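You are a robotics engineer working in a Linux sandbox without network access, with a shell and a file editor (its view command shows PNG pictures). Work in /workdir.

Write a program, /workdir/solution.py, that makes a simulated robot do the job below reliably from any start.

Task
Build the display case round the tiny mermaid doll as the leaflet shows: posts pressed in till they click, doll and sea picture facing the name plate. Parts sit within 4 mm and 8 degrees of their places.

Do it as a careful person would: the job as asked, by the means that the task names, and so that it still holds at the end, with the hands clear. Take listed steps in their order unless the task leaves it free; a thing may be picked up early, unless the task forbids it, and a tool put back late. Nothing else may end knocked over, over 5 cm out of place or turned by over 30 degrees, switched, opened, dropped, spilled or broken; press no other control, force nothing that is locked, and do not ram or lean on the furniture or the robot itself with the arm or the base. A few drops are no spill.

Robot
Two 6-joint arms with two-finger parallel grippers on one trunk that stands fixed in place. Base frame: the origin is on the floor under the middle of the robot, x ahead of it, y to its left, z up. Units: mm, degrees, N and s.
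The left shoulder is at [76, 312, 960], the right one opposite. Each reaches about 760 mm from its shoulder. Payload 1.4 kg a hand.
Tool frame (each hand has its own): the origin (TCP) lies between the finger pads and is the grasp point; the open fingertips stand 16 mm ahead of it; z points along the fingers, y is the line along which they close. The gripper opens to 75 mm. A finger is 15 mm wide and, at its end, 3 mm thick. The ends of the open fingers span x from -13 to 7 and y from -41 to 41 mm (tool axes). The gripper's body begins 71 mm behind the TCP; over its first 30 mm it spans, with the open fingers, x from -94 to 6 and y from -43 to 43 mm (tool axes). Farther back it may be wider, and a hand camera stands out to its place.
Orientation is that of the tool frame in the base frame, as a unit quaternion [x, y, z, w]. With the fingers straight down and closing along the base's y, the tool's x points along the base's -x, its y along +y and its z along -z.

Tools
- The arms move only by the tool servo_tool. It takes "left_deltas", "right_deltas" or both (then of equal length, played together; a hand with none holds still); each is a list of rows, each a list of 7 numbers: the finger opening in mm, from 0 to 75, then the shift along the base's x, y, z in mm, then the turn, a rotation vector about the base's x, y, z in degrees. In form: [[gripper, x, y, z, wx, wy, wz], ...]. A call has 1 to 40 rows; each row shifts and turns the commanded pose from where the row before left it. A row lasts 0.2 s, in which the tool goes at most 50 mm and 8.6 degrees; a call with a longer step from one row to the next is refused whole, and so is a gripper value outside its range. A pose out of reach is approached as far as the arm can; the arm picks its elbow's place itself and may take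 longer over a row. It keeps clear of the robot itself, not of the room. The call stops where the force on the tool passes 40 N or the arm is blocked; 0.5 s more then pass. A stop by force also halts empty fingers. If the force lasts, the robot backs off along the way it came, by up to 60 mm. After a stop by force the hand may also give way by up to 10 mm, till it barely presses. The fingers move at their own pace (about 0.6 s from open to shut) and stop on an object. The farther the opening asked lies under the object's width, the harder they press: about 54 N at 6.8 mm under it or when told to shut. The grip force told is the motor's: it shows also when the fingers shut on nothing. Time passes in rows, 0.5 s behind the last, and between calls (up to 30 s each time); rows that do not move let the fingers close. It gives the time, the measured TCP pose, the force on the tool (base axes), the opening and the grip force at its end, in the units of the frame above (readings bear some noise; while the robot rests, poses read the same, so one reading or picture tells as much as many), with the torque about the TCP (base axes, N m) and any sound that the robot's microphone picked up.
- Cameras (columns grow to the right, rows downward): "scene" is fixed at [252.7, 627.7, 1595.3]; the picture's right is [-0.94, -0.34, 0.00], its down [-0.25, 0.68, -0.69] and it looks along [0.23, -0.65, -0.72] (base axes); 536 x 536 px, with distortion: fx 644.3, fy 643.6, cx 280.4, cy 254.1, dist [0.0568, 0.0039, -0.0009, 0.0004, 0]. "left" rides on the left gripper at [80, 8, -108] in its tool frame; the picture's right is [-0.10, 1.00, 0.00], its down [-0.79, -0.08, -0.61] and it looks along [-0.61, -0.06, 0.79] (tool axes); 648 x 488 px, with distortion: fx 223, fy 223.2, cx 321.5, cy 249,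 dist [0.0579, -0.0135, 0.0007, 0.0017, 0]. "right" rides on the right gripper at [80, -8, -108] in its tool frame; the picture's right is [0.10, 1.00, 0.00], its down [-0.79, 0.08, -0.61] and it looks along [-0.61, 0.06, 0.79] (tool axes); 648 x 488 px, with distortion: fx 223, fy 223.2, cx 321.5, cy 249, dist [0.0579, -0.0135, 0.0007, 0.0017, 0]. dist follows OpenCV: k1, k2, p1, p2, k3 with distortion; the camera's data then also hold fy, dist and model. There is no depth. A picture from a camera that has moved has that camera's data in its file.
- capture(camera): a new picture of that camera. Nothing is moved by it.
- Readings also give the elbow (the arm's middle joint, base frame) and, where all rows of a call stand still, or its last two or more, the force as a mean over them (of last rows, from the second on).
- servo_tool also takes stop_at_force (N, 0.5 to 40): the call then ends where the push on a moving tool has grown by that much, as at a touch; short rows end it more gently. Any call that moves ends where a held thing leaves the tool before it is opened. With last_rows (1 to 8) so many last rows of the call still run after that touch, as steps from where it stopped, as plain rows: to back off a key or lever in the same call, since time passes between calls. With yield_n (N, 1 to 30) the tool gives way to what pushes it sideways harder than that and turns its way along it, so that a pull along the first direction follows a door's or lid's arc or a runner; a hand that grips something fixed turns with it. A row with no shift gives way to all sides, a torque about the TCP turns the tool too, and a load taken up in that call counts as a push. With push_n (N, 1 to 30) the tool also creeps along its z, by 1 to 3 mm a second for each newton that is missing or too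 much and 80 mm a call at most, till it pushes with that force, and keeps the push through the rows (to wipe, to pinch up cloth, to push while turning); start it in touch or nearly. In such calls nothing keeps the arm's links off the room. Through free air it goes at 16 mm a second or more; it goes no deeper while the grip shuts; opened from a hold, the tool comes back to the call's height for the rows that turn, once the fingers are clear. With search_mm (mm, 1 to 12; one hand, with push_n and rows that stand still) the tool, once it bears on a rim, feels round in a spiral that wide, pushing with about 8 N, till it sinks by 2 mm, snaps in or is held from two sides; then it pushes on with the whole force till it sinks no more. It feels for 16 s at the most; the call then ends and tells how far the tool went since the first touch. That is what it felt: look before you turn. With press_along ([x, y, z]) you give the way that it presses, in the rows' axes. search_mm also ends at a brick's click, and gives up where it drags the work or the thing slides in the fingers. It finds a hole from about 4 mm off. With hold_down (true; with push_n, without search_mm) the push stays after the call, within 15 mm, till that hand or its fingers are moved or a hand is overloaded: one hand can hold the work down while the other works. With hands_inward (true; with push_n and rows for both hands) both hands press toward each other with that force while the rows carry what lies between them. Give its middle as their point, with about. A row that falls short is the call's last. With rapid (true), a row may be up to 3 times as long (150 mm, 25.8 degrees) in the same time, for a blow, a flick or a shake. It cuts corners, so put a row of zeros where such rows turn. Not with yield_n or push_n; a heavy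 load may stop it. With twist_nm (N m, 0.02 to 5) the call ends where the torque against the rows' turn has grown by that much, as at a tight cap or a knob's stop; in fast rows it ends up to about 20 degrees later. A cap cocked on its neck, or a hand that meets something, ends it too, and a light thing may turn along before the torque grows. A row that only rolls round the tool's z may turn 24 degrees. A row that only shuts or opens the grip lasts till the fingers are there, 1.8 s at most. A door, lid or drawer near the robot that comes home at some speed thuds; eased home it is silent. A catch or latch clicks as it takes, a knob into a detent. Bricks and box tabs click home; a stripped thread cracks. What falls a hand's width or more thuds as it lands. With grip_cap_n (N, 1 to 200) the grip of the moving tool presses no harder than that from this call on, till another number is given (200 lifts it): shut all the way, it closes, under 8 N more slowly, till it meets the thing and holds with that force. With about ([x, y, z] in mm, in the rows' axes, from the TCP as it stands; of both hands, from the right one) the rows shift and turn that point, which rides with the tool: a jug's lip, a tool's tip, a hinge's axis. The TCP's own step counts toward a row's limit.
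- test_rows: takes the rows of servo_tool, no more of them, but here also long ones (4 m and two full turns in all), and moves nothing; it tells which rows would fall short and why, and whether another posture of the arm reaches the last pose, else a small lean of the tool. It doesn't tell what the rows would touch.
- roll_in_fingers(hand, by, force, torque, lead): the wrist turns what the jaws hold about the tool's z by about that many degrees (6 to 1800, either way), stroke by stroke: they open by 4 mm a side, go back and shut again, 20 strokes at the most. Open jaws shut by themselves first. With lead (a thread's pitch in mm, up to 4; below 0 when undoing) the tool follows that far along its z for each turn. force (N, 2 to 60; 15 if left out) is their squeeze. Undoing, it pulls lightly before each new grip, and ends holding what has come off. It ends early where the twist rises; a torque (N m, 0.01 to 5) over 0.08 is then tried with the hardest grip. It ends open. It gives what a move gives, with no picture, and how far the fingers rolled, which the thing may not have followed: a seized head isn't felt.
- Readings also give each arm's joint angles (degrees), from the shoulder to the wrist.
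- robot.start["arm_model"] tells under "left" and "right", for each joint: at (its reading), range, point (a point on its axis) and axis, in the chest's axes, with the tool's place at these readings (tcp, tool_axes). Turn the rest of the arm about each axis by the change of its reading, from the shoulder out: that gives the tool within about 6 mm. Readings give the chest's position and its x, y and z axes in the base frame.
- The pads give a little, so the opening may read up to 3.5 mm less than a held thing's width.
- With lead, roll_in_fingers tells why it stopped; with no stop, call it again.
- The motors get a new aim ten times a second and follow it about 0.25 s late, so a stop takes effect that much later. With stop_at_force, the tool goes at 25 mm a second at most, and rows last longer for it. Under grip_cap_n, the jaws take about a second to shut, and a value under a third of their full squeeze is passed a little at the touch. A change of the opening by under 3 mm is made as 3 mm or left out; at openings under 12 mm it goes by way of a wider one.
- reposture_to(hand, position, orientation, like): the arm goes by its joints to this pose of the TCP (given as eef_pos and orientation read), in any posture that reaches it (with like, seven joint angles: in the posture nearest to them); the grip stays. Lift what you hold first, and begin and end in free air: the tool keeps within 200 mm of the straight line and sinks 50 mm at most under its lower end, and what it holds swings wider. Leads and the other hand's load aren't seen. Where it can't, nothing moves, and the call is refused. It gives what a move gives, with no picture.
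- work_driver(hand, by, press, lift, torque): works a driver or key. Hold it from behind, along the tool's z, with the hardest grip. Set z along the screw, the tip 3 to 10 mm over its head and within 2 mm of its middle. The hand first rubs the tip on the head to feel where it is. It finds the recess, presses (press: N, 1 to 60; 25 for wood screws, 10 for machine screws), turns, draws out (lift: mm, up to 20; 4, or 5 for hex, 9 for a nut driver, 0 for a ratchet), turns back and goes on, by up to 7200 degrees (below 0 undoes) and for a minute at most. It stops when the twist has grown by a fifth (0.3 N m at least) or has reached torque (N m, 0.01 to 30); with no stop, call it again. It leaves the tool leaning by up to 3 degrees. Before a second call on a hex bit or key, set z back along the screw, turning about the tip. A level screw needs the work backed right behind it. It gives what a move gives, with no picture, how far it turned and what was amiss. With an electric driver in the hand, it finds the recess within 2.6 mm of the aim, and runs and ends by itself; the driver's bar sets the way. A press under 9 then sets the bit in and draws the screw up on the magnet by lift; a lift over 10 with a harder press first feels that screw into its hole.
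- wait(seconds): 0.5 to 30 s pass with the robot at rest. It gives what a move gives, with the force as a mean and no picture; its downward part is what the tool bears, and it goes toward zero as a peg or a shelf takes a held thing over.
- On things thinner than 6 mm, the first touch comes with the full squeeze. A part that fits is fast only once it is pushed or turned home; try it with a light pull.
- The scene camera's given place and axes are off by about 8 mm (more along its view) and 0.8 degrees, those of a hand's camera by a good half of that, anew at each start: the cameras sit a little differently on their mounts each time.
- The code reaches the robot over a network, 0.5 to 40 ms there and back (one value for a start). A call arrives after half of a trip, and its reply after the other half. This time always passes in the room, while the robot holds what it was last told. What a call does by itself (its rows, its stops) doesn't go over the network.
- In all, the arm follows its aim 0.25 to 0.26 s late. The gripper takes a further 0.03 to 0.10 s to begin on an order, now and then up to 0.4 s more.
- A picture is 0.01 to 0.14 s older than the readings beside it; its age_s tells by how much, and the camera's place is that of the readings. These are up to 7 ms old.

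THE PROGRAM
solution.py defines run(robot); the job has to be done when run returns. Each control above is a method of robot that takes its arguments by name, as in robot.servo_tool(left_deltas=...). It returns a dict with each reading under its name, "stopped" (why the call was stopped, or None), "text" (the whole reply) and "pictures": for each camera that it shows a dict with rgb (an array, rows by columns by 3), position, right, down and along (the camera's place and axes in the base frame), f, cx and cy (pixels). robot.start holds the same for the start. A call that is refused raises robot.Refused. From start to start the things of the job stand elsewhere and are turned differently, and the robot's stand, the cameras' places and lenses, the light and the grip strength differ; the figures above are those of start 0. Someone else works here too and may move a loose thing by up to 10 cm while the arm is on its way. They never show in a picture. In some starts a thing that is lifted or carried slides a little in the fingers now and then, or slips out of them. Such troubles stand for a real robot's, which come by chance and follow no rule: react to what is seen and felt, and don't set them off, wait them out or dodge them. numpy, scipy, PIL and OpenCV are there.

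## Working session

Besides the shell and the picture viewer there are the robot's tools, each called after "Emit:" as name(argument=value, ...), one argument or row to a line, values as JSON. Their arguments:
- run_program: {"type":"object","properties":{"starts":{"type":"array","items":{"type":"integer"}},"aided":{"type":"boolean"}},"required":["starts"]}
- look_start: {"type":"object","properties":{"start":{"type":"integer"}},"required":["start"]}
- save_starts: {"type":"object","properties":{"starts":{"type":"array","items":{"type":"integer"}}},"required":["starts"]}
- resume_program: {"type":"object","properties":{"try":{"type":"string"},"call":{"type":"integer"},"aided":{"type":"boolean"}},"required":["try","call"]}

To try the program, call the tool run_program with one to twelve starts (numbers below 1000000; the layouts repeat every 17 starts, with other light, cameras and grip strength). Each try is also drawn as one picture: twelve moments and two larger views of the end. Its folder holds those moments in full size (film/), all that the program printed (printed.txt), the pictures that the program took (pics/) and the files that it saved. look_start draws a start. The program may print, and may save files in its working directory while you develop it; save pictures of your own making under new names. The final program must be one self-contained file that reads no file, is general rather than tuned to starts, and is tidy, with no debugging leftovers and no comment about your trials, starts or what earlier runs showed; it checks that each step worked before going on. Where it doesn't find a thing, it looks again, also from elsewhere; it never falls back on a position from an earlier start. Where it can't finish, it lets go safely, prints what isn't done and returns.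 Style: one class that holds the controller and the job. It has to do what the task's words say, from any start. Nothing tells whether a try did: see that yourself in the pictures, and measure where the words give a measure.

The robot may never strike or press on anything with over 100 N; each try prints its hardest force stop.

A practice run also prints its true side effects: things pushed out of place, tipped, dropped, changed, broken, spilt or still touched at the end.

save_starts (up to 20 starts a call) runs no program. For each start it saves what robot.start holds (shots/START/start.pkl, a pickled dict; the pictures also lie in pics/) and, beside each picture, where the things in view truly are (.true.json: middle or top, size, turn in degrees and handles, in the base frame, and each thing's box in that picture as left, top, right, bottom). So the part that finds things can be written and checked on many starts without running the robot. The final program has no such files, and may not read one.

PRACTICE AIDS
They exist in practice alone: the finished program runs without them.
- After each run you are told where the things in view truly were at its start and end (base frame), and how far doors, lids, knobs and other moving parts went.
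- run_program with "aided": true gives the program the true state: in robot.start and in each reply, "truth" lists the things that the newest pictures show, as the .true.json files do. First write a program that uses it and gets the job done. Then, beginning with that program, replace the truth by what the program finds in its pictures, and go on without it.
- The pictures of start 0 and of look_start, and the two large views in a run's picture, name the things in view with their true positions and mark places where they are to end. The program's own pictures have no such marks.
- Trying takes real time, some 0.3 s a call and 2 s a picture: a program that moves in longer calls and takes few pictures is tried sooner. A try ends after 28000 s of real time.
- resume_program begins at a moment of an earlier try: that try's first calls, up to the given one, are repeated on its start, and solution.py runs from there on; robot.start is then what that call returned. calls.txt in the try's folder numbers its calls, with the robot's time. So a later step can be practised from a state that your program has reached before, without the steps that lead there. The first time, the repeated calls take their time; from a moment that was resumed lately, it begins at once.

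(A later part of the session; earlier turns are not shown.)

```bash
cd /workdir && cat src/a_head.py
```

```text
"""Builds the display case round the mermaid doll, in the leaflet's order.

The hand cameras track the edges of the known parts. One Kalman filter holds where the parts are
(on the table, in their holders or in a hand) and how each arm and camera differs from its readings.
Lengths are in mm, angles in degrees and poses are 4 x 4 matrices.
"""
import re
from contextlib import suppress
from itertools import product
from types import SimpleNamespace as Record

import cv2
import numpy as np
from scipy.linalg import block_diag
from scipy.ndimage import gaussian_filter1d
from scipy.spatial.distance import cdist
from scipy.spatial.transform import Rotation

UP = np.array([0.0, 0.0, 1.0])
TABLE = 730.0
LEVEL = np.array([1, 1, 0, 0, 0, 1])  # the parts of a shift and turn that stay in the table's plane

# The arm's six moving joints: limits, half the width of their friction band, and the band's middle.
JOINT_LOW = np.array([-148.0, -88, 21, -88, 2, -118])
JOINT_HIGH = np.array([173.0, 118, 175, 88, 178, 118])
FRICTION = np.array([0.3, 1.3, 0.85, 0.85, 0.72, 0.55])
DROOP = np.array([0.0, 0.1, 0.1, 0.1, 0.0, 0.0])
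BACKLASH = np.array([0.15, 0.04, 0.0, 0.0, 0.0, 0.04])
STIFFNESS = np.array([1.4, 1.4, 1.4, 0.175, 0.175, 0.175])  # N m for a degree
LEVER = np.array([8.0, 6.0, 5.0, 4.0, 4.0, 2.5])  # about how far the hand goes for a degree
UPPER_ARM, FOREARM, WRIST, HAND = 264.0, np.array([-60.0, 0, 245]), 73.95, np.array([44.0, 0, 166.35])

# Boxes round the robot's own trunk: the beam, the shoulders on it and the mast.
TRUNK = np.array([[(-110, -400, 0), (160, 400, 860)], [(-110, -400, 860), (120, 400, 990)], [(-75, -35, 990), (0, 35, 1700)]])

# Layout of an arm's errors in the filter, with their usual sizes.
OFFSET, MOUNT, SAG, BASE, PLAY = slice(0, 6), slice(6, 12), slice(12, 15), slice(15, 18), slice(18, 24)
PLAY_SPREAD = np.array([0.1, 0.06, 0.08, 0.08, 0.11, 0.06])
ARM_SPREAD = np.diag(np.r_[0.35, 0.6, 0.6, 2.8, 1.6, 2.8, 4, 4, 5, [0.4] * 3, 0.04, 0.15, 0.3, 4, 3, 3, PLAY_SPREAD])
ARM_SPREAD[[0, 15, 17], [4, 3, 3]] = 0.5, 10.6, -2.3  # the errors go together, so that they turn the tool more than they shift it
USUAL_SAG = np.array([0.04, 0.38, 0.6])

# A finger's outline as its hand's camera sees it (tool axes; y is counted from the pad).
FINGER = np.array([[6.9, 21.2, -45.4], [6.6, 7.5, -12.0], [6.4, 2.7, 15.65],
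                   [5.2, 0.4, 16.4], [-6.3, -0.3, 13.7], [-47.2, 2.1, -31.9]])

# The kit. A thing's origin is in the middle of its underside and its front looks along its -y.
PLINTH_TOP, HOLE_PITCH, RECESS_DEPTH = 22.0, 50.0, 6.0
POST_LENGTH, TENON, LID_RIM = 126.0, 11.0, 6.0
PANE_WIDTH, PANE_HEIGHT, SLOTS = 91.0, 113.0, (-67.5, -22.5, 22.5, 67.5)
CASE_TOP = PLINTH_TOP + POST_LENGTH - TENON

# The doll above its foot, as ellipsoids: colour, middle, radii and rotation vector.
DOLL = [
    ("skin", 0, 0.6, 84.2, 9.5, 9.9, 12.9, 0, 0, 0),
    ("hair", 0, 3.4, 86.6, 11.4, 10.6, 11.3, 0, 0, 0),
    ("hair", 0, 7.1, 72.6, 11.1, 5.6, 15.8, 0, 0, 0),
    ("pink", 0, 0.1, 58.7, 8.3, 8.5, 15.9, 0, 0, 0),
    ("skin", 11.8, -1, 62, 2.8, 2.8, 7.9, -13, -26, 3),
    ("skin", 9.4, -7, 53.8, 8.3, 2.8, 2.8, 1, -19, 41),
    ("teal", 0, -0.2, 45.5, 10.5, 10.3, 12.5, 0, 0, 0),
    ("teal", 0, -1.7, 38.5, 10.3, 10.2, 17.9, 2, 0, 0),
    ("purple", 6.9, -2, 18.4, 8.1, 4.9, 3.9, -83, 21, 19),
]

# Colours as log brightness, red over blue and green over both, each less the table's: usual values and spreads.
COLOURS = {
    "walnut": ((-1.1, 0.2, -0.05), (0.45, 0.28, 0.07)),
    "bright": ((0.0, -0.1, 0.0), (0.5, 0.8, 0.3)),
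    "beech": ((-0.25, -0.02, 0.05), (0.2, 0.2, 0.03)),
    "gold": ((-0.7, 0.55, 0.19), (0.55, 0.28, 0.09)),
    "velvet": ((-1.0, -0.95, -0.17), (0.35, 0.25, 0.09)),
    "blue": ((-0.6, -1.0, 0.04), (0.4, 0.42, 0.13)),
    "not blue": ((0.0, 0.0, 0.0), (2.0, 0.45, 0.3)),
    "sea": ((-0.55, -1.2, 0.1), (0.4, 0.35, 0.08)),
    "plain": ((-0.7, -0.66, -0.09), (0.45, 0.2, 0.06)),
    "teal": ((-0.65, -1.0, 0.21), (0.45, 0.42, 0.14)),
    "pink": ((-0.4, -0.02, -0.2), (0.45, 0.16, 0.07)),
    "hair": ((0.0, -0.39, -0.09), (0.5, 0.12, 0.05)),
    "skin": ((-0.2, -0.02, -0.045), (0.45, 0.14, 0.04)),
    "purple": ((-0.65, -0.4, -0.38), (0.45, 0.28, 0.17)),
}


# ---------------------------------------------------------------- geometry

def frame(turn=np.eye(3), place=(0, 0, 0)):
    pose = np.eye(4)
    pose[:3, :3], pose[:3, 3] = turn, place
    return pose


def shift(x=0.0, y=0.0, z=0.0):
    return frame(place=(x, y, z))


def spin(x=0.0, y=0.0, z=0.0):
    return frame(cv2.Rodrigues(np.radians([x, y, z]))[0])


def hinge(axis, angles):
    """Turns about one axis, for an array of angles."""
    poses = np.zeros(np.shape(angles) + (4, 4))
    i, j = (axis + 1) % 3, (axis + 2) % 3
    poses[..., axis, axis] = poses[..., 3, 3] = 1
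    poses[..., i, i] = poses[..., j, j] = np.cos(np.radians(angles))
    poses[..., j, i] = np.sin(np.radians(angles))
    poses[..., i, j] = -poses[..., j, i]
    return poses


def twist(step):
    """The pose that is shifted by step[:3] and turned by the rotation vector step[3:]."""
    return frame(cv2.Rodrigues(np.radians(step[3:6]))[0], step[:3])


def untwist(pose):
    return np.r_[pose[:3, 3], Rotation.from_matrix(pose[:3, :3]).as_rotvec(degrees=True)]


def inv(pose):
    return frame(pose[:3, :3].T, -pose[:3, :3].T @ pose[:3, 3])


def adjoint(pose):
    """Maps a small twist of a frame in its own axes to the same motion in the axes that its pose is given in."""
    turn = pose[:3, :3]
    return np.block([[turn, np.radians(np.cross(pose[:3, 3], turn.T).T)], [0 * turn, turn]])


def carry(pose, points):
    return np.asarray(points, float) @ pose[:3, :3].T + pose[:3, 3]


def carry_by_each(poses, points):
    return points @ poses[:, :3, :3].transpose(0, 2, 1) + poses[:, None, :3, 3]


def gap(start, end):
    """Shift and turn from one pose to another, in the axes that both are given in."""
    return untwist(frame(end[:3, :3] @ start[:3, :3].T, end[:3, 3] - start[:3, 3]))


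def stepped(pose, step):
    """The pose after a shift and a turn about its own origin, in the axes that it is given in."""
    return frame(twist(step)[:3, :3] @ pose[:3, :3], pose[:3, 3] + step[:3])


def close(pose, other):
    """Whether two poses are within a centimetre and a few degrees of each other."""
    return norm(gap(pose, other) * (1, 1, 1, 2, 2, 2)) < 12


def raised(poses, heights):
    poses = poses.copy()
    poses[..., 2, 3] += heights
    return poses


def heading(pose):
    return np.degrees(np.arctan2(pose[..., 1, 0], pose[..., 0, 0]))


def wrap(angle, period=360):
    return (angle + period / 2) % period - period / 2


def norm(vectors):
    return np.linalg.norm(vectors, axis=-1)


def grid(*axes):
    return np.stack(np.meshgrid(*axes, indexing="ij"), -1).reshape(-1, len(axes))


def span(reach, step):
    return np.arange(-int(reach / step), int(reach / step) + 1) * float(step)


def hand_pose(place, azimuth, lean):
    """Fingers leaning from straight down toward the azimuth, closing level, the camera trailing."""
    return shift(*place) @ spin(z=azimuth) @ spin(y=180 - lean)


# ---------------------------------------------------------------- kinematics (side: left -1, right 1)

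def chain(side, joints):
    """The tool's pose and the places of shoulder, elbow and the two wrist joints (for one posture or many)."""
    angles = np.transpose(joints)
    pose = shift(60, -300 * side, 960) @ hinge(2, side * angles[0]) @ shift(20)
    places = [pose[..., :3, 3]]
    for angle, link in zip(angles[1:4], ((0, 0, UPPER_ARM), FOREARM, (0, 0, WRIST))):
        pose = pose @ hinge(1, angle) @ shift(*link)
        places.append(pose[..., :3, 3])
    return pose @ hinge(0, side * (angles[4] - 90)) @ hinge(2, side * angles[5]) @ shift(*HAND), np.array(places)


def solve(side, pose):
    """Joint angles for a tool pose (or many). Beyond reach only the elbow goes on, to below its limit."""
    x, y, z = np.moveaxis((pose @ np.r_[-HAND, 1])[..., :3] - [60, -300 * side, 960], -1, 0)
    azimuth = np.degrees(np.arctan2(y, x))
    local = hinge(2, -azimuth) @ pose
    pitch = np.arctan2(local[..., 0, 2], local[..., 2, 2])
    pitch = pitch + 2 * np.pi * (pitch < -np.pi / 2)
    yaw = np.degrees(np.arcsin(np.clip(-local[..., 1, 2], -1, 1)))
    roll = heading(hinge(0, -yaw) @ hinge(1, -np.degrees(pitch)) @ local)
    out, rise = np.hypot(x, y) - 20 - WRIST * np.sin(pitch), z - WRIST * np.cos(pitch)
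    forearm, straight = norm(FOREARM), np.arctan2(-FOREARM[0], FOREARM[2])
    cosine = (out ** 2 + rise ** 2 - UPPER_ARM ** 2 - forearm ** 2) / (2 * UPPER_ARM * forearm)
    elbow = straight + np.arccos(np.clip(cosine, -1, 1)) - np.sqrt(2 * np.maximum(cosine - 1, 0))
    bend = np.maximum(elbow, np.radians(JOINT_LOW[2])) - straight
    shoulder = np.arctan2(out, rise) - np.arctan2(forearm * np.sin(bend), UPPER_ARM + forearm * np.cos(bend))
    pitches = np.degrees([shoulder, elbow, pitch - shoulder - straight - bend])
    return np.stack([side * azimuth, *pitches, side * yaw + 90, side * roll], -1)


def joint_room(joints):
    """Degrees to the nearest joint limit; the stretched elbow, where the arm moves unevenly, counts as nearer than it is."""
    return np.minimum((joints - JOINT_LOW) * [1, 1, 0.4, 1, 1, 1], JOINT_HIGH - joints).min(-1)


def between(start, end, pace):
    """Postures on a straight line in joint space, about so many mm apart, the start left out."""
    count = int(norm((end - start) * LEVER) / pace) + 1
    return np.linspace(start, end, count + 1)[1:]


def bending(side, joints):
    """How the links' weight loads the joints (N m), in one column for each kind of joint."""
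    pose, (shoulder, elbow, pitch, wrist) = chain(side, joints)
    level = spin(z=side * joints[0])[:3, 1]
    masses = [(0.9, (shoulder + elbow) / 2), (1.0, (elbow + pitch) / 2), (0.4, (pitch + wrist) / 2),
              (1.0, wrist + pose[:3, :3] @ [10, 0, 60])]
    axes = [level, level, level, side * np.cross(level, wrist - pitch) / WRIST]
    loads = np.zeros((6, 3))
    for j, (place, axis, kind) in enumerate(zip((shoulder, elbow, pitch, wrist), axes, (0, 0, 1, 2))):
        moment = sum(mass * (middle - place) for mass, middle in masses[j:])
        loads[j + 1, kind] = -9.81e-3 * np.cross(moment, UP) @ axis
    return loads


def jacobian(side, joints, spot=np.eye(4)):
    """Shift and turn of a frame on the tool for a degree of each joint."""
    pose = chain(side, joints)[0] @ spot
    return np.array([gap(pose, moved @ spot) for moved in chain(side, joints + 0.01 * np.eye(6))[0]]).T / 0.01


def yielding(ways, force):
    """How far the soft joints give under a force (a vector) at the frame which the Jacobian is for."""
    return np.degrees(force @ ways[:3]) / 1000 / STIFFNESS


# ---------------------------------------------------------------- shapes

def edge(start, end, face_a, face_b, spacing=4.0, dark=(0, 0, 0)):
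    """Points on an edge. Each row: place, direction, the normals of its two faces, the way to its darker side."""
    start, end = np.asarray(start, float), np.asarray(end, float)
    length = norm(end - start)
    along = (end - start) / length
    inset = min(1.5, length / 4)
    places = start + np.linspace(inset, length - inset, max(2, int(length / spacing)))[:, None] * along
    return np.c_[places, np.tile(np.r_[along, face_a, face_b, dark], (len(places), 1))]


def sides(half_x, half_y):
    """For each side of a rectangle: its normal, its direction and its two ends."""
    half = np.array([half_x, half_y, 0])
    for out, along in (((1, 0, 0), (0, 1, 0)), ((0, 1, 0), (-1, 0, 0)), ((-1, 0, 0), (0, -1, 0)), ((0, -1, 0), (1, 0, 0))):
        out, along = np.array(out, float), np.array(along, float)
        yield out, along, (out - along) * half, (out + along) * half


def box_edges(half_x, half_y, low, high, top=True, bottom=True, spacing=4.0):
    edges = []
    for out, along, a, b in sides(half_x, half_y):
        edges.append(edge(b + low * UP, b + high * UP, out, along, spacing))
        if top:
            edges.append(edge(a + high * UP, b + high * UP, out, UP, spacing))
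        if bottom:
            edges.append(edge(a + low * UP, b + low * UP, out, out, spacing))
    return edges


def ring(radius, height, upright=False):
    """A round edge that shows from above or, if it is the foot of an upright wall, from outside."""
    angle = np.arange(28) * 2 * np.pi / 28
    out = np.c_[np.cos(angle), np.sin(angle), 0 * angle]
    face = out if upright else 0 * out + UP
    return np.c_[radius * out + height * UP, np.cross(UP, out), face, face, 0 * out]


def box_balls(low, high):
    """Balls (place and radius) that about fill a box."""
    radius = (high - low).min() / 2
    counts = np.ceil((high - low - 2 * radius) / max(1.5 * radius, 9)).astype(int) + 1
    places = grid(*[np.linspace(a + radius, b - radius, count) for a, b, count in zip(low, high, counts)])
    return np.c_[places, np.full(len(places), radius)]


def shape(edges, *boxes, clear=False, lumps=None):
    """Edges to track, and boxes (half x, half y, low, high) that take up room and, unless clear, hide things."""
    boxes = [(np.array([-x, -y, low], float), np.array([x, y, high], float)) for x, y, low, high in boxes]
    return Record(edges=np.vstack(edges), clear=clear, lumps=lumps, boxes=boxes,
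                  balls=np.vstack([box_balls(*box) for box in boxes] or [[]]))


def hand_balls(opening):
    """Balls in the tool frame that about fill fingers, body, wrist and camera."""
    balls = [(x, y, -92, 22) for x in (-72, -44, -16) for y in (-24, 0, 24)]
    balls += [(x, y, -77, 6) for x in (-88, 0) for y in range(-36, 37, 12)]
    balls += [(-44, 0, z, 42) for z in (-120, -166)] + [(x, 0, -124, 11) for x in (15, 30, 45, 60)] + [(82, 0, -119, 24)]
    for z in (14.5, 9, 2, -6, -15, -26, -39, -55):
        radius = np.interp(z, (-70, -45, -12, 16), (14, 10.6, 3.8, 1.5))
        back = np.interp(z, (-70, -32, 16), (-88, -48, -8))
        for x in np.linspace(7 - radius, back + radius, int((7 - back) / max(2 * radius, 5)) + 1):
            balls += [(x, way * (opening / 2 + radius), z, radius) for way in (-1, 1)]
    balls += [(6, way * (opening / 2 + 1), z, 1) for z in range(-70, -10, 9) for way in (-1, 1)]
    return np.array(balls)


def box_distance(points, low, high):
    outside = np.maximum(low - points, points - high)
    return norm(np.maximum(outside, 0)) + np.minimum(outside.max(-1), 0)


def plinth_shape():
    edges = box_edges(67.9, 67.9, 0, PLINTH_TOP) + [ring(17.75, PLINTH_TOP)]
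    for _, _, _, corner in sides(HOLE_PITCH, HOLE_PITCH):
        middle = corner + PLINTH_TOP * UP
        edges += [edge(middle + a, middle + b, UP, UP, 2.5, -out) for out, _, a, b in sides(5.3, 5.3)]
    return shape(edges, (68, 68, 0, PLINTH_TOP))


def rack_shape():
    slots = [edge(a + middle, b + middle, UP, UP, 5, -out) for middle in grid((0,), SLOTS, (19.8,)) for out, _, a, b in sides(47, 2.05) if out[1]]
    return shape(box_edges(53.1, 84.1, 0, 19.8) + slots, (53, 84, 0, 20))
< truncated lines 337-420 >
..., 0)):
    """Points that show a colour, if they have a normal only toward that side."""
    points = np.asarray(points, float).reshape(-1, 3)
    return Record(colour=colour, points=points, normals=np.broadcast_to(normals, points.shape).astype(float))


def border(half_x, half_y, height):
    return np.vstack([np.linspace(a, b, 4, endpoint=False) for _, _, a, b in sides(half_x, half_y)]) + height * UP


def doll_probes():
    lumps, ways = SHAPES["doll"].lumps, Rotation.random(40, random_state=1).apply(UP)
    groups = [probes("teal", (0, -1, 38))]
    for colour in ("teal", "pink", "hair", "skin", "purple"):
        own = lumps.colours == colour
        points = (lumps.middles[own, None] + 0.9 * ways @ lumps.axes[own].transpose(0, 2, 1)).reshape(-1, 3)
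        normals = (ways @ np.linalg.inv(lumps.axes[own])).reshape(-1, 3)
        depths = norm(np.einsum("kij,nkj->nki", np.linalg.inv(lumps.axes), points[:, None] - lumps.middles))
        bare = (depths.min(1) > 0.89) & (depths[:, ~own].min(1) > 1) & ((colour != "skin") | (points[:, 2] < 86))
        groups.append(probes(colour, points[bare], (normals / norm(normals)[:, None])[bare]))
    return groups


# What tells each kind by its colours; the first point is the one that a search starts from.
PROBES = {
    "plinth": [probes("velvet", grid((0, -9, 9), (0, -9, 9), (17,))), probes("walnut", np.r_[border(61, 61, 22), border(30, 30, 22)]),
               probes("bright", border(81, 81, 10))],
    "lid": [probes("gold", grid((0, -4, 4), (0,), (32,))), probes("walnut", np.r_[border(59, 59, 14), border(35, 35, 14)]),
            probes("bright", border(77, 77, 7))],
    "block": [probes("bright", border(38, 47, 9))],
    "rack": [probes("beech", np.r_[[(0, 0, 20)], border(47, 78, 20)])],
    "post": [probes("walnut", np.r_[[(0, 0, 68)], grid((-7, 7), (-7, 7), (18, 68, 121))])],
    "pane": [],
    "backdrop": [probes("blue", grid((0, -20, 20, -39, 39), (0,), (95, 80, 107))),
                 probes("not blue", np.r_[grid((-54, 54), (0,), (65, 85, 105)), grid((-30, 0, 30), (0,), (125,))])],
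    "doll": doll_probes(),
}

# What tells the front of a thing that otherwise looks the same after these turns.
FRONTS = {
    "plinth": ((0, 90, 180, 270), [probes("gold", grid(span(24, 6), (-68.5,), (9, 13)), (0, -1, 0))]),
    "backdrop": ((0, 180), [probes(colour, grid(span(30, 15), (1.5 * way,), (85, 100)), (0, way, 0))
                            for colour, way in (("sea", -1), ("plain", 1))]),
}


# Where the hands look from, one after the other, till all is found: side, place, azimuth and lean.
OUTLOOKS = [(1, (330, -170, 1040), 10, 18), (-1, (330, 380, 1040), -25, 18), (1, (330, 40, 1040), 15, 18),
            (-1, (330, 190, 1040), -10, 18), (1, (330, -330, 1060), 25, 22), (-1, (300, 520, 1060), -20, 22),
            (1, (430, -120, 1060), 0, 30), (-1, (430, 280, 1060), 0, 30), (1, (260, -100, 1000), 10, 35),
            (-1, (240, 300, 1000), 10, 35), (1, (460, -300, 1020), 75, 30), (-1, (440, 500, 1020), -75, 30)]


def handling(top, depths, azimuths, best_lean, offsets=(0,), **facts):
    """Grips on a part, with their depths under its top and how much each is liked, and further facts about handling it."""
    depth, azimuth, lean, x = grid(depths, azimuths, np.arange(-50, 81, 5), offsets).T
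    grips = hinge(2, azimuth) @ hinge(1, 180 - lean)
    grips[:, 0, 3], grips[:, 2, 3] = x, top - depth
    likings = -abs(lean - best_lean) / 8 - abs(abs(x) - offsets[0]) / 8 - abs(depth - depths[0]) / 12
    return Record(grips=grips, depths=depth, likings=likings, **facts)


# opening: of the fingers beside it; widths: read while it is held; entry: the height over its place at which it first
# touches; turns: those that leave it looking the same; play: the usual shifts and turns from its place as it sits;
# slack: the shift, rise, tilt and turn up to which it counts as seated. The rack is held by its first pane.
HANDLING = {
    "post": handling(POST_LENGTH, (18,), (0, 90, 180, 270), 25, opening=34, widths=(14, 21), weight=0.3, entry=TENON,
                     turns=(0, 90, 180, 270), play=(0.25, 0.25, 0.2, 0.4, 0.4, 1.2), slack=(3, 3, 4, 6)),
    "pane": handling(PANE_HEIGHT, (15, 8, 22, 30, 38, 45), (0, 180), 30, (0, 8, -8, 16, -16, 22, -22), opening=20, widths=(0.7, 5), weight=0.3,
                     entry=CASE_TOP - PLINTH_TOP, turns=(0, 180), play=(0.5, 0.25, 0.1, 0.5, 0.1, 0.2), slack=(3.2, 3, 3, 4)),
    "doll": handling(97, (12,), np.arange(0, 360, 15), 20, opening=44, widths=(9, 32), weight=0.3, entry=RECESS_DEPTH,
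                     turns=(0,), play=(0.5, 0.5, 0.3, 0.3, 0.3, 3), slack=(2.5, 2.5, 4, 5)),
    "lid": handling(39, (8,), np.arange(0, 360, 15), 25, opening=44, widths=(12, 28), weight=1.6, entry=LID_RIM,
                    turns=(0, 90, 180, 270), play=(1.5, 1.5, 0.3, 0.2, 0.2, 1), slack=(3.2, 1.8, 1.5, 4)),
    "rack": handling(PANE_HEIGHT, (68, 56, 44), (0, 180), 30, (32, -32, 0), opening=20, widths=(0.7, 5), entry=20, turns=(0,)),
}
HANDLING["backdrop"] = Record(**{**vars(HANDLING["pane"]), "turns": (0,)})

# The leaflet's steps: the kind of part, and its place on the plinth.
STEPS = [
    ("left back post", "post", shift(-HOLE_PITCH, HOLE_PITCH, PLINTH_TOP - TENON)),
    ("right back post", "post", shift(HOLE_PITCH, HOLE_PITCH, PLINTH_TOP - TENON)),
    ("sea backdrop", "backdrop", shift(0, HOLE_PITCH, PLINTH_TOP)),
    ("doll", "doll", shift(0, 0, PLINTH_TOP - RECESS_DEPTH)),
    ("left front post", "post", shift(-HOLE_PITCH, -HOLE_PITCH, PLINTH_TOP - TENON)),
    ("right front post", "post", shift(HOLE_PITCH, -HOLE_PITCH, PLINTH_TOP - TENON)),
    ("left pane", "pane", shift(-HOLE_PITCH, 0, PLINTH_TOP) @ spin(z=90)),
    ("right pane", "pane", shift(HOLE_PITCH, 0, PLINTH_TOP) @ spin(z=90)),
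    ("front pane", "pane", shift(0, -HOLE_PITCH, PLINTH_TOP)),
    ("lid", "lid", shift(0, 0, CASE_TOP - LID_RIM)),
]


# ---------------------------------------------------------------- pictures

def picture(data):
    """A camera's picture with its lens, its reported pose and a copy in which dark and light edges weigh alike."""
    u, _, v = np.linalg.svd(np.array([data["right"], data["down"], data["along"]]).T)
    rgb = np.asarray(data["rgb"])
    return Record(rgb=rgb, told=frame(u @ v, data["position"]), size=np.array(rgb.shape[1::-1]),
                  focal=np.array([data["f"], data.get("fy", data["f"])]), middle=np.array([data["cx"], data["cy"]]),
                  dist=np.array(data.get("dist", np.zeros(5)), float), masked=np.zeros(rgb.shape[:2], np.uint8), maps={},
                  claimed=np.zeros(rgb.shape[:2], np.uint8),
                  soft=cv2.GaussianBlur(16 * np.sqrt(rgb.astype(np.float32) + 4), (0, 0), 0.5))


def project(pic, points):
    """Pixels of points that are given in the camera's axes."""
    depth = np.maximum(points[..., 2], 1e-3)
    x, y = np.clip(points[..., 0] / depth, -1.9, 1.9), np.clip(points[..., 1] / depth, -1.5, 1.5)
    k1, k2, p1, p2, k3 = pic.dist
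    r = x * x + y * y
    gain = 1 + r * (k1 + r * (k2 + r * k3))
    return np.stack([x * gain + 2 * p1 * x * y + p2 * (r + 2 * x * x),
                     y * gain + p1 * (r + 2 * y * y) + 2 * p2 * x * y], -1) * pic.focal + pic.middle


def in_view(pic, points):
    """Which points (camera axes) fall in the picture and not on the robot's own hand."""
    pixels = project(pic, points)
    inside = (points[..., 2] > 20) & (pixels > 3).all(-1) & (pixels < pic.size - 4).all(-1)
    cell = np.clip(pixels.round().astype(int), 0, pic.size - 1)
    return inside & (pic.masked[cell[..., 1], cell[..., 0]] == 0)


def blot(mask, pic, points):
    """Marks in a mask what the hull of points (camera axes) covers."""
    if (points[:, 2] > 5).any():
        cv2.fillConvexPoly(mask, cv2.convexHull(project(pic, points).round().astype(np.int32)), 1)


def sample(image, pixels):
    """The image's values between its pixels."""
    flat = pixels.reshape(-1, 2).astype(np.float32)
    grid = np.resize(flat, (len(flat) // 1000 + 1, 1000, 2))
    values = cv2.remap(image, grid[..., 0], grid[..., 1], cv2.INTER_CUBIC, borderMode=cv2.BORDER_REPLICATE)
    return values.reshape(-1, *image.shape[2:])[:len(flat)].reshape(pixels.shape[:-1] + image.shape[2:])


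def behind(eye, points, boxes, pad):
    """Which points lie behind one of the boxes as seen from the eye (all in the boxes' axes)."""
    rays = points - eye
    rays[np.abs(rays) < 1e-9] = 1e-9
    hidden = np.zeros(len(points), bool)
    for low, high in boxes:
        a, b = (low - pad - eye) / rays, (high + pad - eye) / rays
        enter, leave = np.minimum(a, b).max(1), np.maximum(a, b).min(1)
        hidden |= (enter < leave) & (enter < 1) & (leave > 0)
    return hidden


def edge_peaks(pic, pose, edges, reach, tinted=False):
    """Looks across edge points, so many pixels either way and in half pixels.

    Gives how they move across with a twist of the thing, and the places and strengths of the picture's edges.
    """
    pixels = project(pic, carry(pose, edges[:, :3]))
    along = project(pic, carry(pose, edges[:, :3] + edges[:, 3:6])) - pixels
    along /= norm(along)[:, None] + 1e-9
    across = along[:, ::-1] * [1, -1]
    dark = ((project(pic, carry(pose, edges[:, :3] + edges[:, 12:15])) - pixels) * across).sum(1).round(3)
    slope = ((project(pic, carry_by_each(pose @ NUDGES, edges[:, :3])) - pixels) * across).sum(2).T / 0.01
    steps = span(reach + 1, 0.5)
    line = pixels[:, None] + steps[:, None] * across[:, None]
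    profile = sum(sample(pic.soft, line + k * along[:, None]) for k in (-1, 0, 1)) / 3
    rise = profile[:, 2:] - profile[:, :-2]
    strength = norm(rise)
    if tinted:  # the pane draws the colour behind it toward a pale teal
        teal = profile[..., 1] - profile[..., 0]
        toward = (teal[:, 2:] - teal[:, :-2]) * np.sign(dark[:, None] * (22 - teal[:, 1:-1]))
        strength = np.clip(3.5 * toward, 0, 1.3 * strength)
    a, b, c = strength[:, :-2], strength[:, 1:-1], strength[:, 2:]
    peak = (b >= a) & (b > c) & (tinted | (rise.sum(2)[:, 1:-1] * dark[:, None] <= 0))
    return slope, steps[2:-2] + peak * 0.25 * (a - c) / np.minimum(a - 2 * b + c, -1e-6), peak * b


def trust(strengths):
    return np.clip((strengths - 3) / 8, 0, 1)


def best_alignment(ways, places, strengths, random):
    """The mix of ways (columns, of unit spread) that brings most points onto edges, sought from many starts."""
    rows, middle = np.arange(len(ways)), places.shape[1] // 2

    def read(table, mixes):
        return table[rows, np.clip((2 * mixes @ ways.T + middle + 0.5).astype(int), 0, 2 * middle)]

    def ranked(mixes, density):
        merit = read(np.minimum(density, 1), mixes).sum(1) - 2 * (mixes ** 2).sum(1)
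        return mixes[np.argsort(-merit)]

    mixes = random.normal(size=(1200, ways.shape[1])) * random.uniform(0.4, 1.6, (1200, 1))
    for blur, count in ((2, 40), (1.2, 24), (0.7, 12)):
        density, moment = (5 * blur * gaussian_filter1d(trust(strengths) * each, 2 * blur, mode="constant") for each in (1, places))
        mixes = np.r_[ranked(mixes, density - 0.4 * gaussian_filter1d(density, 10))[:count], 0 * mixes[:1]]
        for _ in range(3):
            weighted = ways.T * read(density / (density + 0.3), mixes)[:, None] / (2 * blur) ** 2
            pull = weighted @ read(moment / (density + 1e-6), mixes)[..., None]
            mixes = np.linalg.solve(weighted @ ways + np.eye(ways.shape[1]), pull)[..., 0]
    return ranked(mixes, density)[0]


def edge_score(pic, poses, edges):
    """For each of several poses (thing in camera axes), the mean contrast (0 to 1) across the edges that face the camera."""
    points = carry_by_each(poses, edges[:, :3])
    pixels = project(pic, points)
    along = project(pic, carry_by_each(poses, edges[:, :3] + edges[:, 3:6])) - pixels
    across = along[..., ::-1] * [1, -1] / (norm(along)[..., None] + 1e-9)
    contrast = norm(sample(pic.soft, pixels + 1.2 * across) - sample(pic.soft, pixels - 1.2 * across))
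    facing = np.maximum(turned_to(poses, points, edges[:, 6:9]), turned_to(poses, points, edges[:, 9:12])) >= 0
    return (np.minimum(contrast / 25, 1) * in_view(pic, points) * facing).sum(1) / (facing.sum(1) + 1)


def turned_to(poses, points, normals):
    """The cosine between normals (in the thing's axes) and the way from their points (in its axes) to the camera."""
    return -(normals @ poses[:, :3, :3].transpose(0, 2, 1) * points).sum(-1) / norm(points)


def likeness(pic, colour, points):
    """How much the picture looks like a colour (0 to 1) at points in the camera's axes."""
    if not pic.maps:
        logs = np.log(pic.rgb.astype(np.float32) + 6)
        tones = logs @ np.array([[1 / 3, 1, -0.5], [1 / 3, 0, 1], [1 / 3, -1, -0.5]], np.float32)
        bare = tones[pic.masked == 0]
        table = np.r_[bare[(bare[:, 1] > 0.33) & (bare[:, 0] > np.median(bare[:, 0]))], [(4.87, 0.46, 0.01)] * 3000]
        pic.maps["tones"] = cv2.GaussianBlur(tones, (0, 0), 0.6) - np.median(table, 0)
    if colour not in pic.maps:
        usual, spread = COLOURS[colour]
        pic.maps[colour] = 1 / (1 + (((pic.maps["tones"] - usual) / spread) ** 2).sum(2) ** 2 / 4)
    cell = np.clip(project(pic, points).round().astype(int), 0, pic.size - 1)
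    spoken_for = pic.claimed[cell[..., 1], cell[..., 0]] * (colour == "walnut")
    return pic.maps[colour][cell[..., 1], cell[..., 0]] * (1 - 0.65 * spoken_for)


def colour_score(pic, poses, groups):
    """For each of several poses (thing in camera axes), how well all groups of probes show their colours (0 to 1)."""
    score = np.ones(len(poses))
    for group in groups:
        points = carry_by_each(poses, group.points)
        weight = np.where(group.normals.any(1), np.clip(turned_to(poses, points, group.normals) - 0.2, 0, 1), 1)
        values = np.where(in_view(pic, points), likeness(pic, group.colour, points), 0.25)
        score *= ((weight * values).sum(1) + 0.15) / (weight.sum(1) + 0.3)
    return score ** (1 / len(groups))


def twists(steps):
    poses = np.tile(np.eye(4), (len(steps), 1, 1))
    poses[:, :3, :3], poses[:, :3, 3] = Rotation.from_rotvec(steps[:, 3:], degrees=True).as_matrix(), steps[:, :3]
    return poses


NUDGES = twists(0.01 * np.eye(6))


def hunt(score, poses, about, spread, random, rounds=(1, 0.7, 0.4, 0.2)):
    """Poses, the best scoring first. Round by round, the best are varied along and about a frame in the thing."""
    for shrink in rounds:
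        best = poses[np.argsort(-score(poses))[:40]]
        steps = random.normal(size=(len(best) * 20, 6)) * spread * shrink
        poses = np.r_[best, np.repeat(best, 20, 0) @ about @ twists(steps) @ inv(about)]
    return poses[np.argsort(-score(poses))]


def edges_in(pose, edges):
    """A thing's edges in the axes that its pose is given in."""
    return np.c_[carry(pose, edges[:, :3]), (edges[:, 3:].reshape(-1, 3) @ pose[:3, :3].T).reshape(-1, 12)]
```

```bash
cd /workdir && sed -n 330,425p src/a_head.py
```

```text
        edges += [edge(middle + a, middle + b, UP, UP, 2.5, -out) for out, _, a, b in sides(5.3, 5.3)]
    return shape(edges, (68, 68, 0, PLINTH_TOP))


def rack_shape():
    slots = [edge(a + middle, b + middle, UP, UP, 5, -out) for middle in grid((0,), SLOTS, (19.8,)) for out, _, a, b in sides(47, 2.05) if out[1]]
    return shape(box_edges(53.1, 84.1, 0, 19.8) + slots, (53, 84, 0, 20))


def post_shape():
    edges = box_edges(9, 9, TENON, POST_LENGTH - 4, top=False, bottom=False, spacing=5)
    for out, along, a, b in sides(9, 9):
        for way in (along, -along):
            lip = 9 * out + 1.95 * way
            edges.append(edge(lip + TENON * UP, lip + (POST_LENGTH - 6) * UP, out, out, 6, -way))
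            edges.append(edge(lip + TENON * UP, 9 * (out + way) + TENON * UP, out, out, 2))
    for out, along, a, b in sides(4.8, 4.8):
        edges += [edge(b + UP, b + TENON * UP, out, along, 2.5), edge(a + 0.2 * UP, b + 0.2 * UP, out, out, 2)]
    return shape(edges, (4.8, 4.8, 0.2, TENON), (9, 9, TENON, POST_LENGTH))


def pane_shape(clear):
    """A clear pane shows only as an outline that is tinted on its inner side."""
    edges = box_edges(PANE_WIDTH / 2 - 0.1, 1.5, 0, PANE_HEIGHT - 0.1, bottom=not clear, spacing=2.5 if clear else 4)
    if clear:
        edges = np.vstack(edges + [edge(a, b, out, -UP, 2.5) for out, _, a, b in sides(PANE_WIDTH / 2 - 0.1, 1.5)])
        edges[:, 12:15] = -edges[:, 6:9] - edges[:, 9:12]
    return shape(edges, (PANE_WIDTH / 2, 1.5, 0, PANE_HEIGHT), clear=clear)


def doll_shape():
    """A round foot and ellipsoids (lumps), of which those off the middle come in pairs."""
    rows = [(colour, np.multiply(row, (1, 1, 1, 1, 1, 1, 1, 1, 1) if way > 0 else (-1, 1, 1, 1, 1, 1, 1, -1, -1)))
            for colour, *row in DOLL for way in ((1, -1) if row[0] else (1,))]
    lumps = Record(colours=np.array([colour for colour, _ in rows]), middles=np.array([row[:3] for _, row in rows]),
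                   axes=np.array([spin(*row[6:])[:3, :3] * row[3:6] for _, row in rows]))
    return shape([ring(17, 12.5), ring(17, 1.9, upright=True)], (15.5, 15.5, 0, 14), (15, 12, 14, 72), (11, 12, 72, 97), lumps=lumps)


def lump_depths(lumps, eye, points):
    """Where the ray to each point enters each lump, as a share of the way to the point (infinite if it misses)."""
    back = np.linalg.inv(lumps.axes)
    start, rays = np.einsum("kij,kj->ki", back, eye - lumps.middles), np.einsum("kij,nj->nki", back, points - eye)
    a, b, c = (rays ** 2).sum(2), (rays * start).sum(2), (start ** 2).sum(1) - 1
    return np.where(b * b > a * c * (1 + 1e-6), (-b - np.sqrt(np.abs(b * b - a * c))) / a, np.inf)


def outline(lumps, eye, edges):
    """The edges that the lumps don't hide from the eye, and the lumps' own outlines against other colours."""
    rows = [edges[lump_depths(lumps, eye, edges[:, :3]).min(1) > 1]]
    for colour, middle, axes in zip(lumps.colours, lumps.middles, lumps.axes):
        toward = np.linalg.solve(axes, eye - middle)
        angle = np.linspace(0, 2 * np.pi, int(np.sort(norm(axes.T))[1:].sum()) + 4, endpoint=False)[:, None]
        _, first, second = np.linalg.svd(toward[None])[2]
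        round_ = np.cos(angle) * first + np.sin(angle) * second
        places = middle + (toward / (toward @ toward) + np.sqrt(1 - 1 / (toward @ toward)) * round_) @ axes.T
        along = np.cross(toward, round_) @ axes.T
        depths = lump_depths(lumps, eye, places)
        seen = (depths.min(1) > 1) & np.isinf(depths[:, lumps.colours == colour]).all(1)
        rows.append(np.c_[places, along / norm(along)[:, None], np.zeros((len(places), 9))][seen])
    return np.vstack(rows)


def finger_shape(opening):
    edges = []
    for way in (-1, 1):
        line = (FINGER + [0, opening / 2, 0]) * [1, way, 1]
        edges += [edge(a, b, (0.6, 0, -0.8), (0.6, 0, -0.8), 3) for a, b in zip(line, line[1:])]
    return shape(edges)


SHAPES = {
    "plinth": plinth_shape(),
    "block": shape(box_edges(35.8, 44.9, 0, 17.5), (36, 45, 0, 18)),
    "rack": rack_shape(),
    "lid": shape(box_edges(65.85, 65.85, 0.5, 13.9), (66, 66, 0, 14), (11, 11, 14, 39)),
    "doll": doll_shape(),
    "post": post_shape(),
    "pane": pane_shape(True),
    "backdrop": pane_shape(False),
}


# The things that stand on the table, and the parts in the holders: name, kind, holder and pose.
KIT = ("plinth", "doll", "lid", "rack", "block")
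HELD = [(f"post {k}", "post", "block", shift(x, y, 6.5)) for k, (x, y) in enumerate(grid((-22, 22), (-28, 28)))]
HELD += [(f"pane {k}", "pane", "rack", shift(0, y, 4.8)) for k, y in enumerate(SLOTS[:3])]
HELD += [("backdrop", "backdrop", "rack", shift(0, SLOTS[3], 4.8))]


def probes(colour, points, normals=(0, 0, 0)):
    """Points that show a colour, if they have a normal only toward that side."""
    points = np.asarray(points, float).reshape(-1, 3)
    return Record(colour=colour, points=points, normals=np.broadcast_to(normals, points.shape).astype(float))
```

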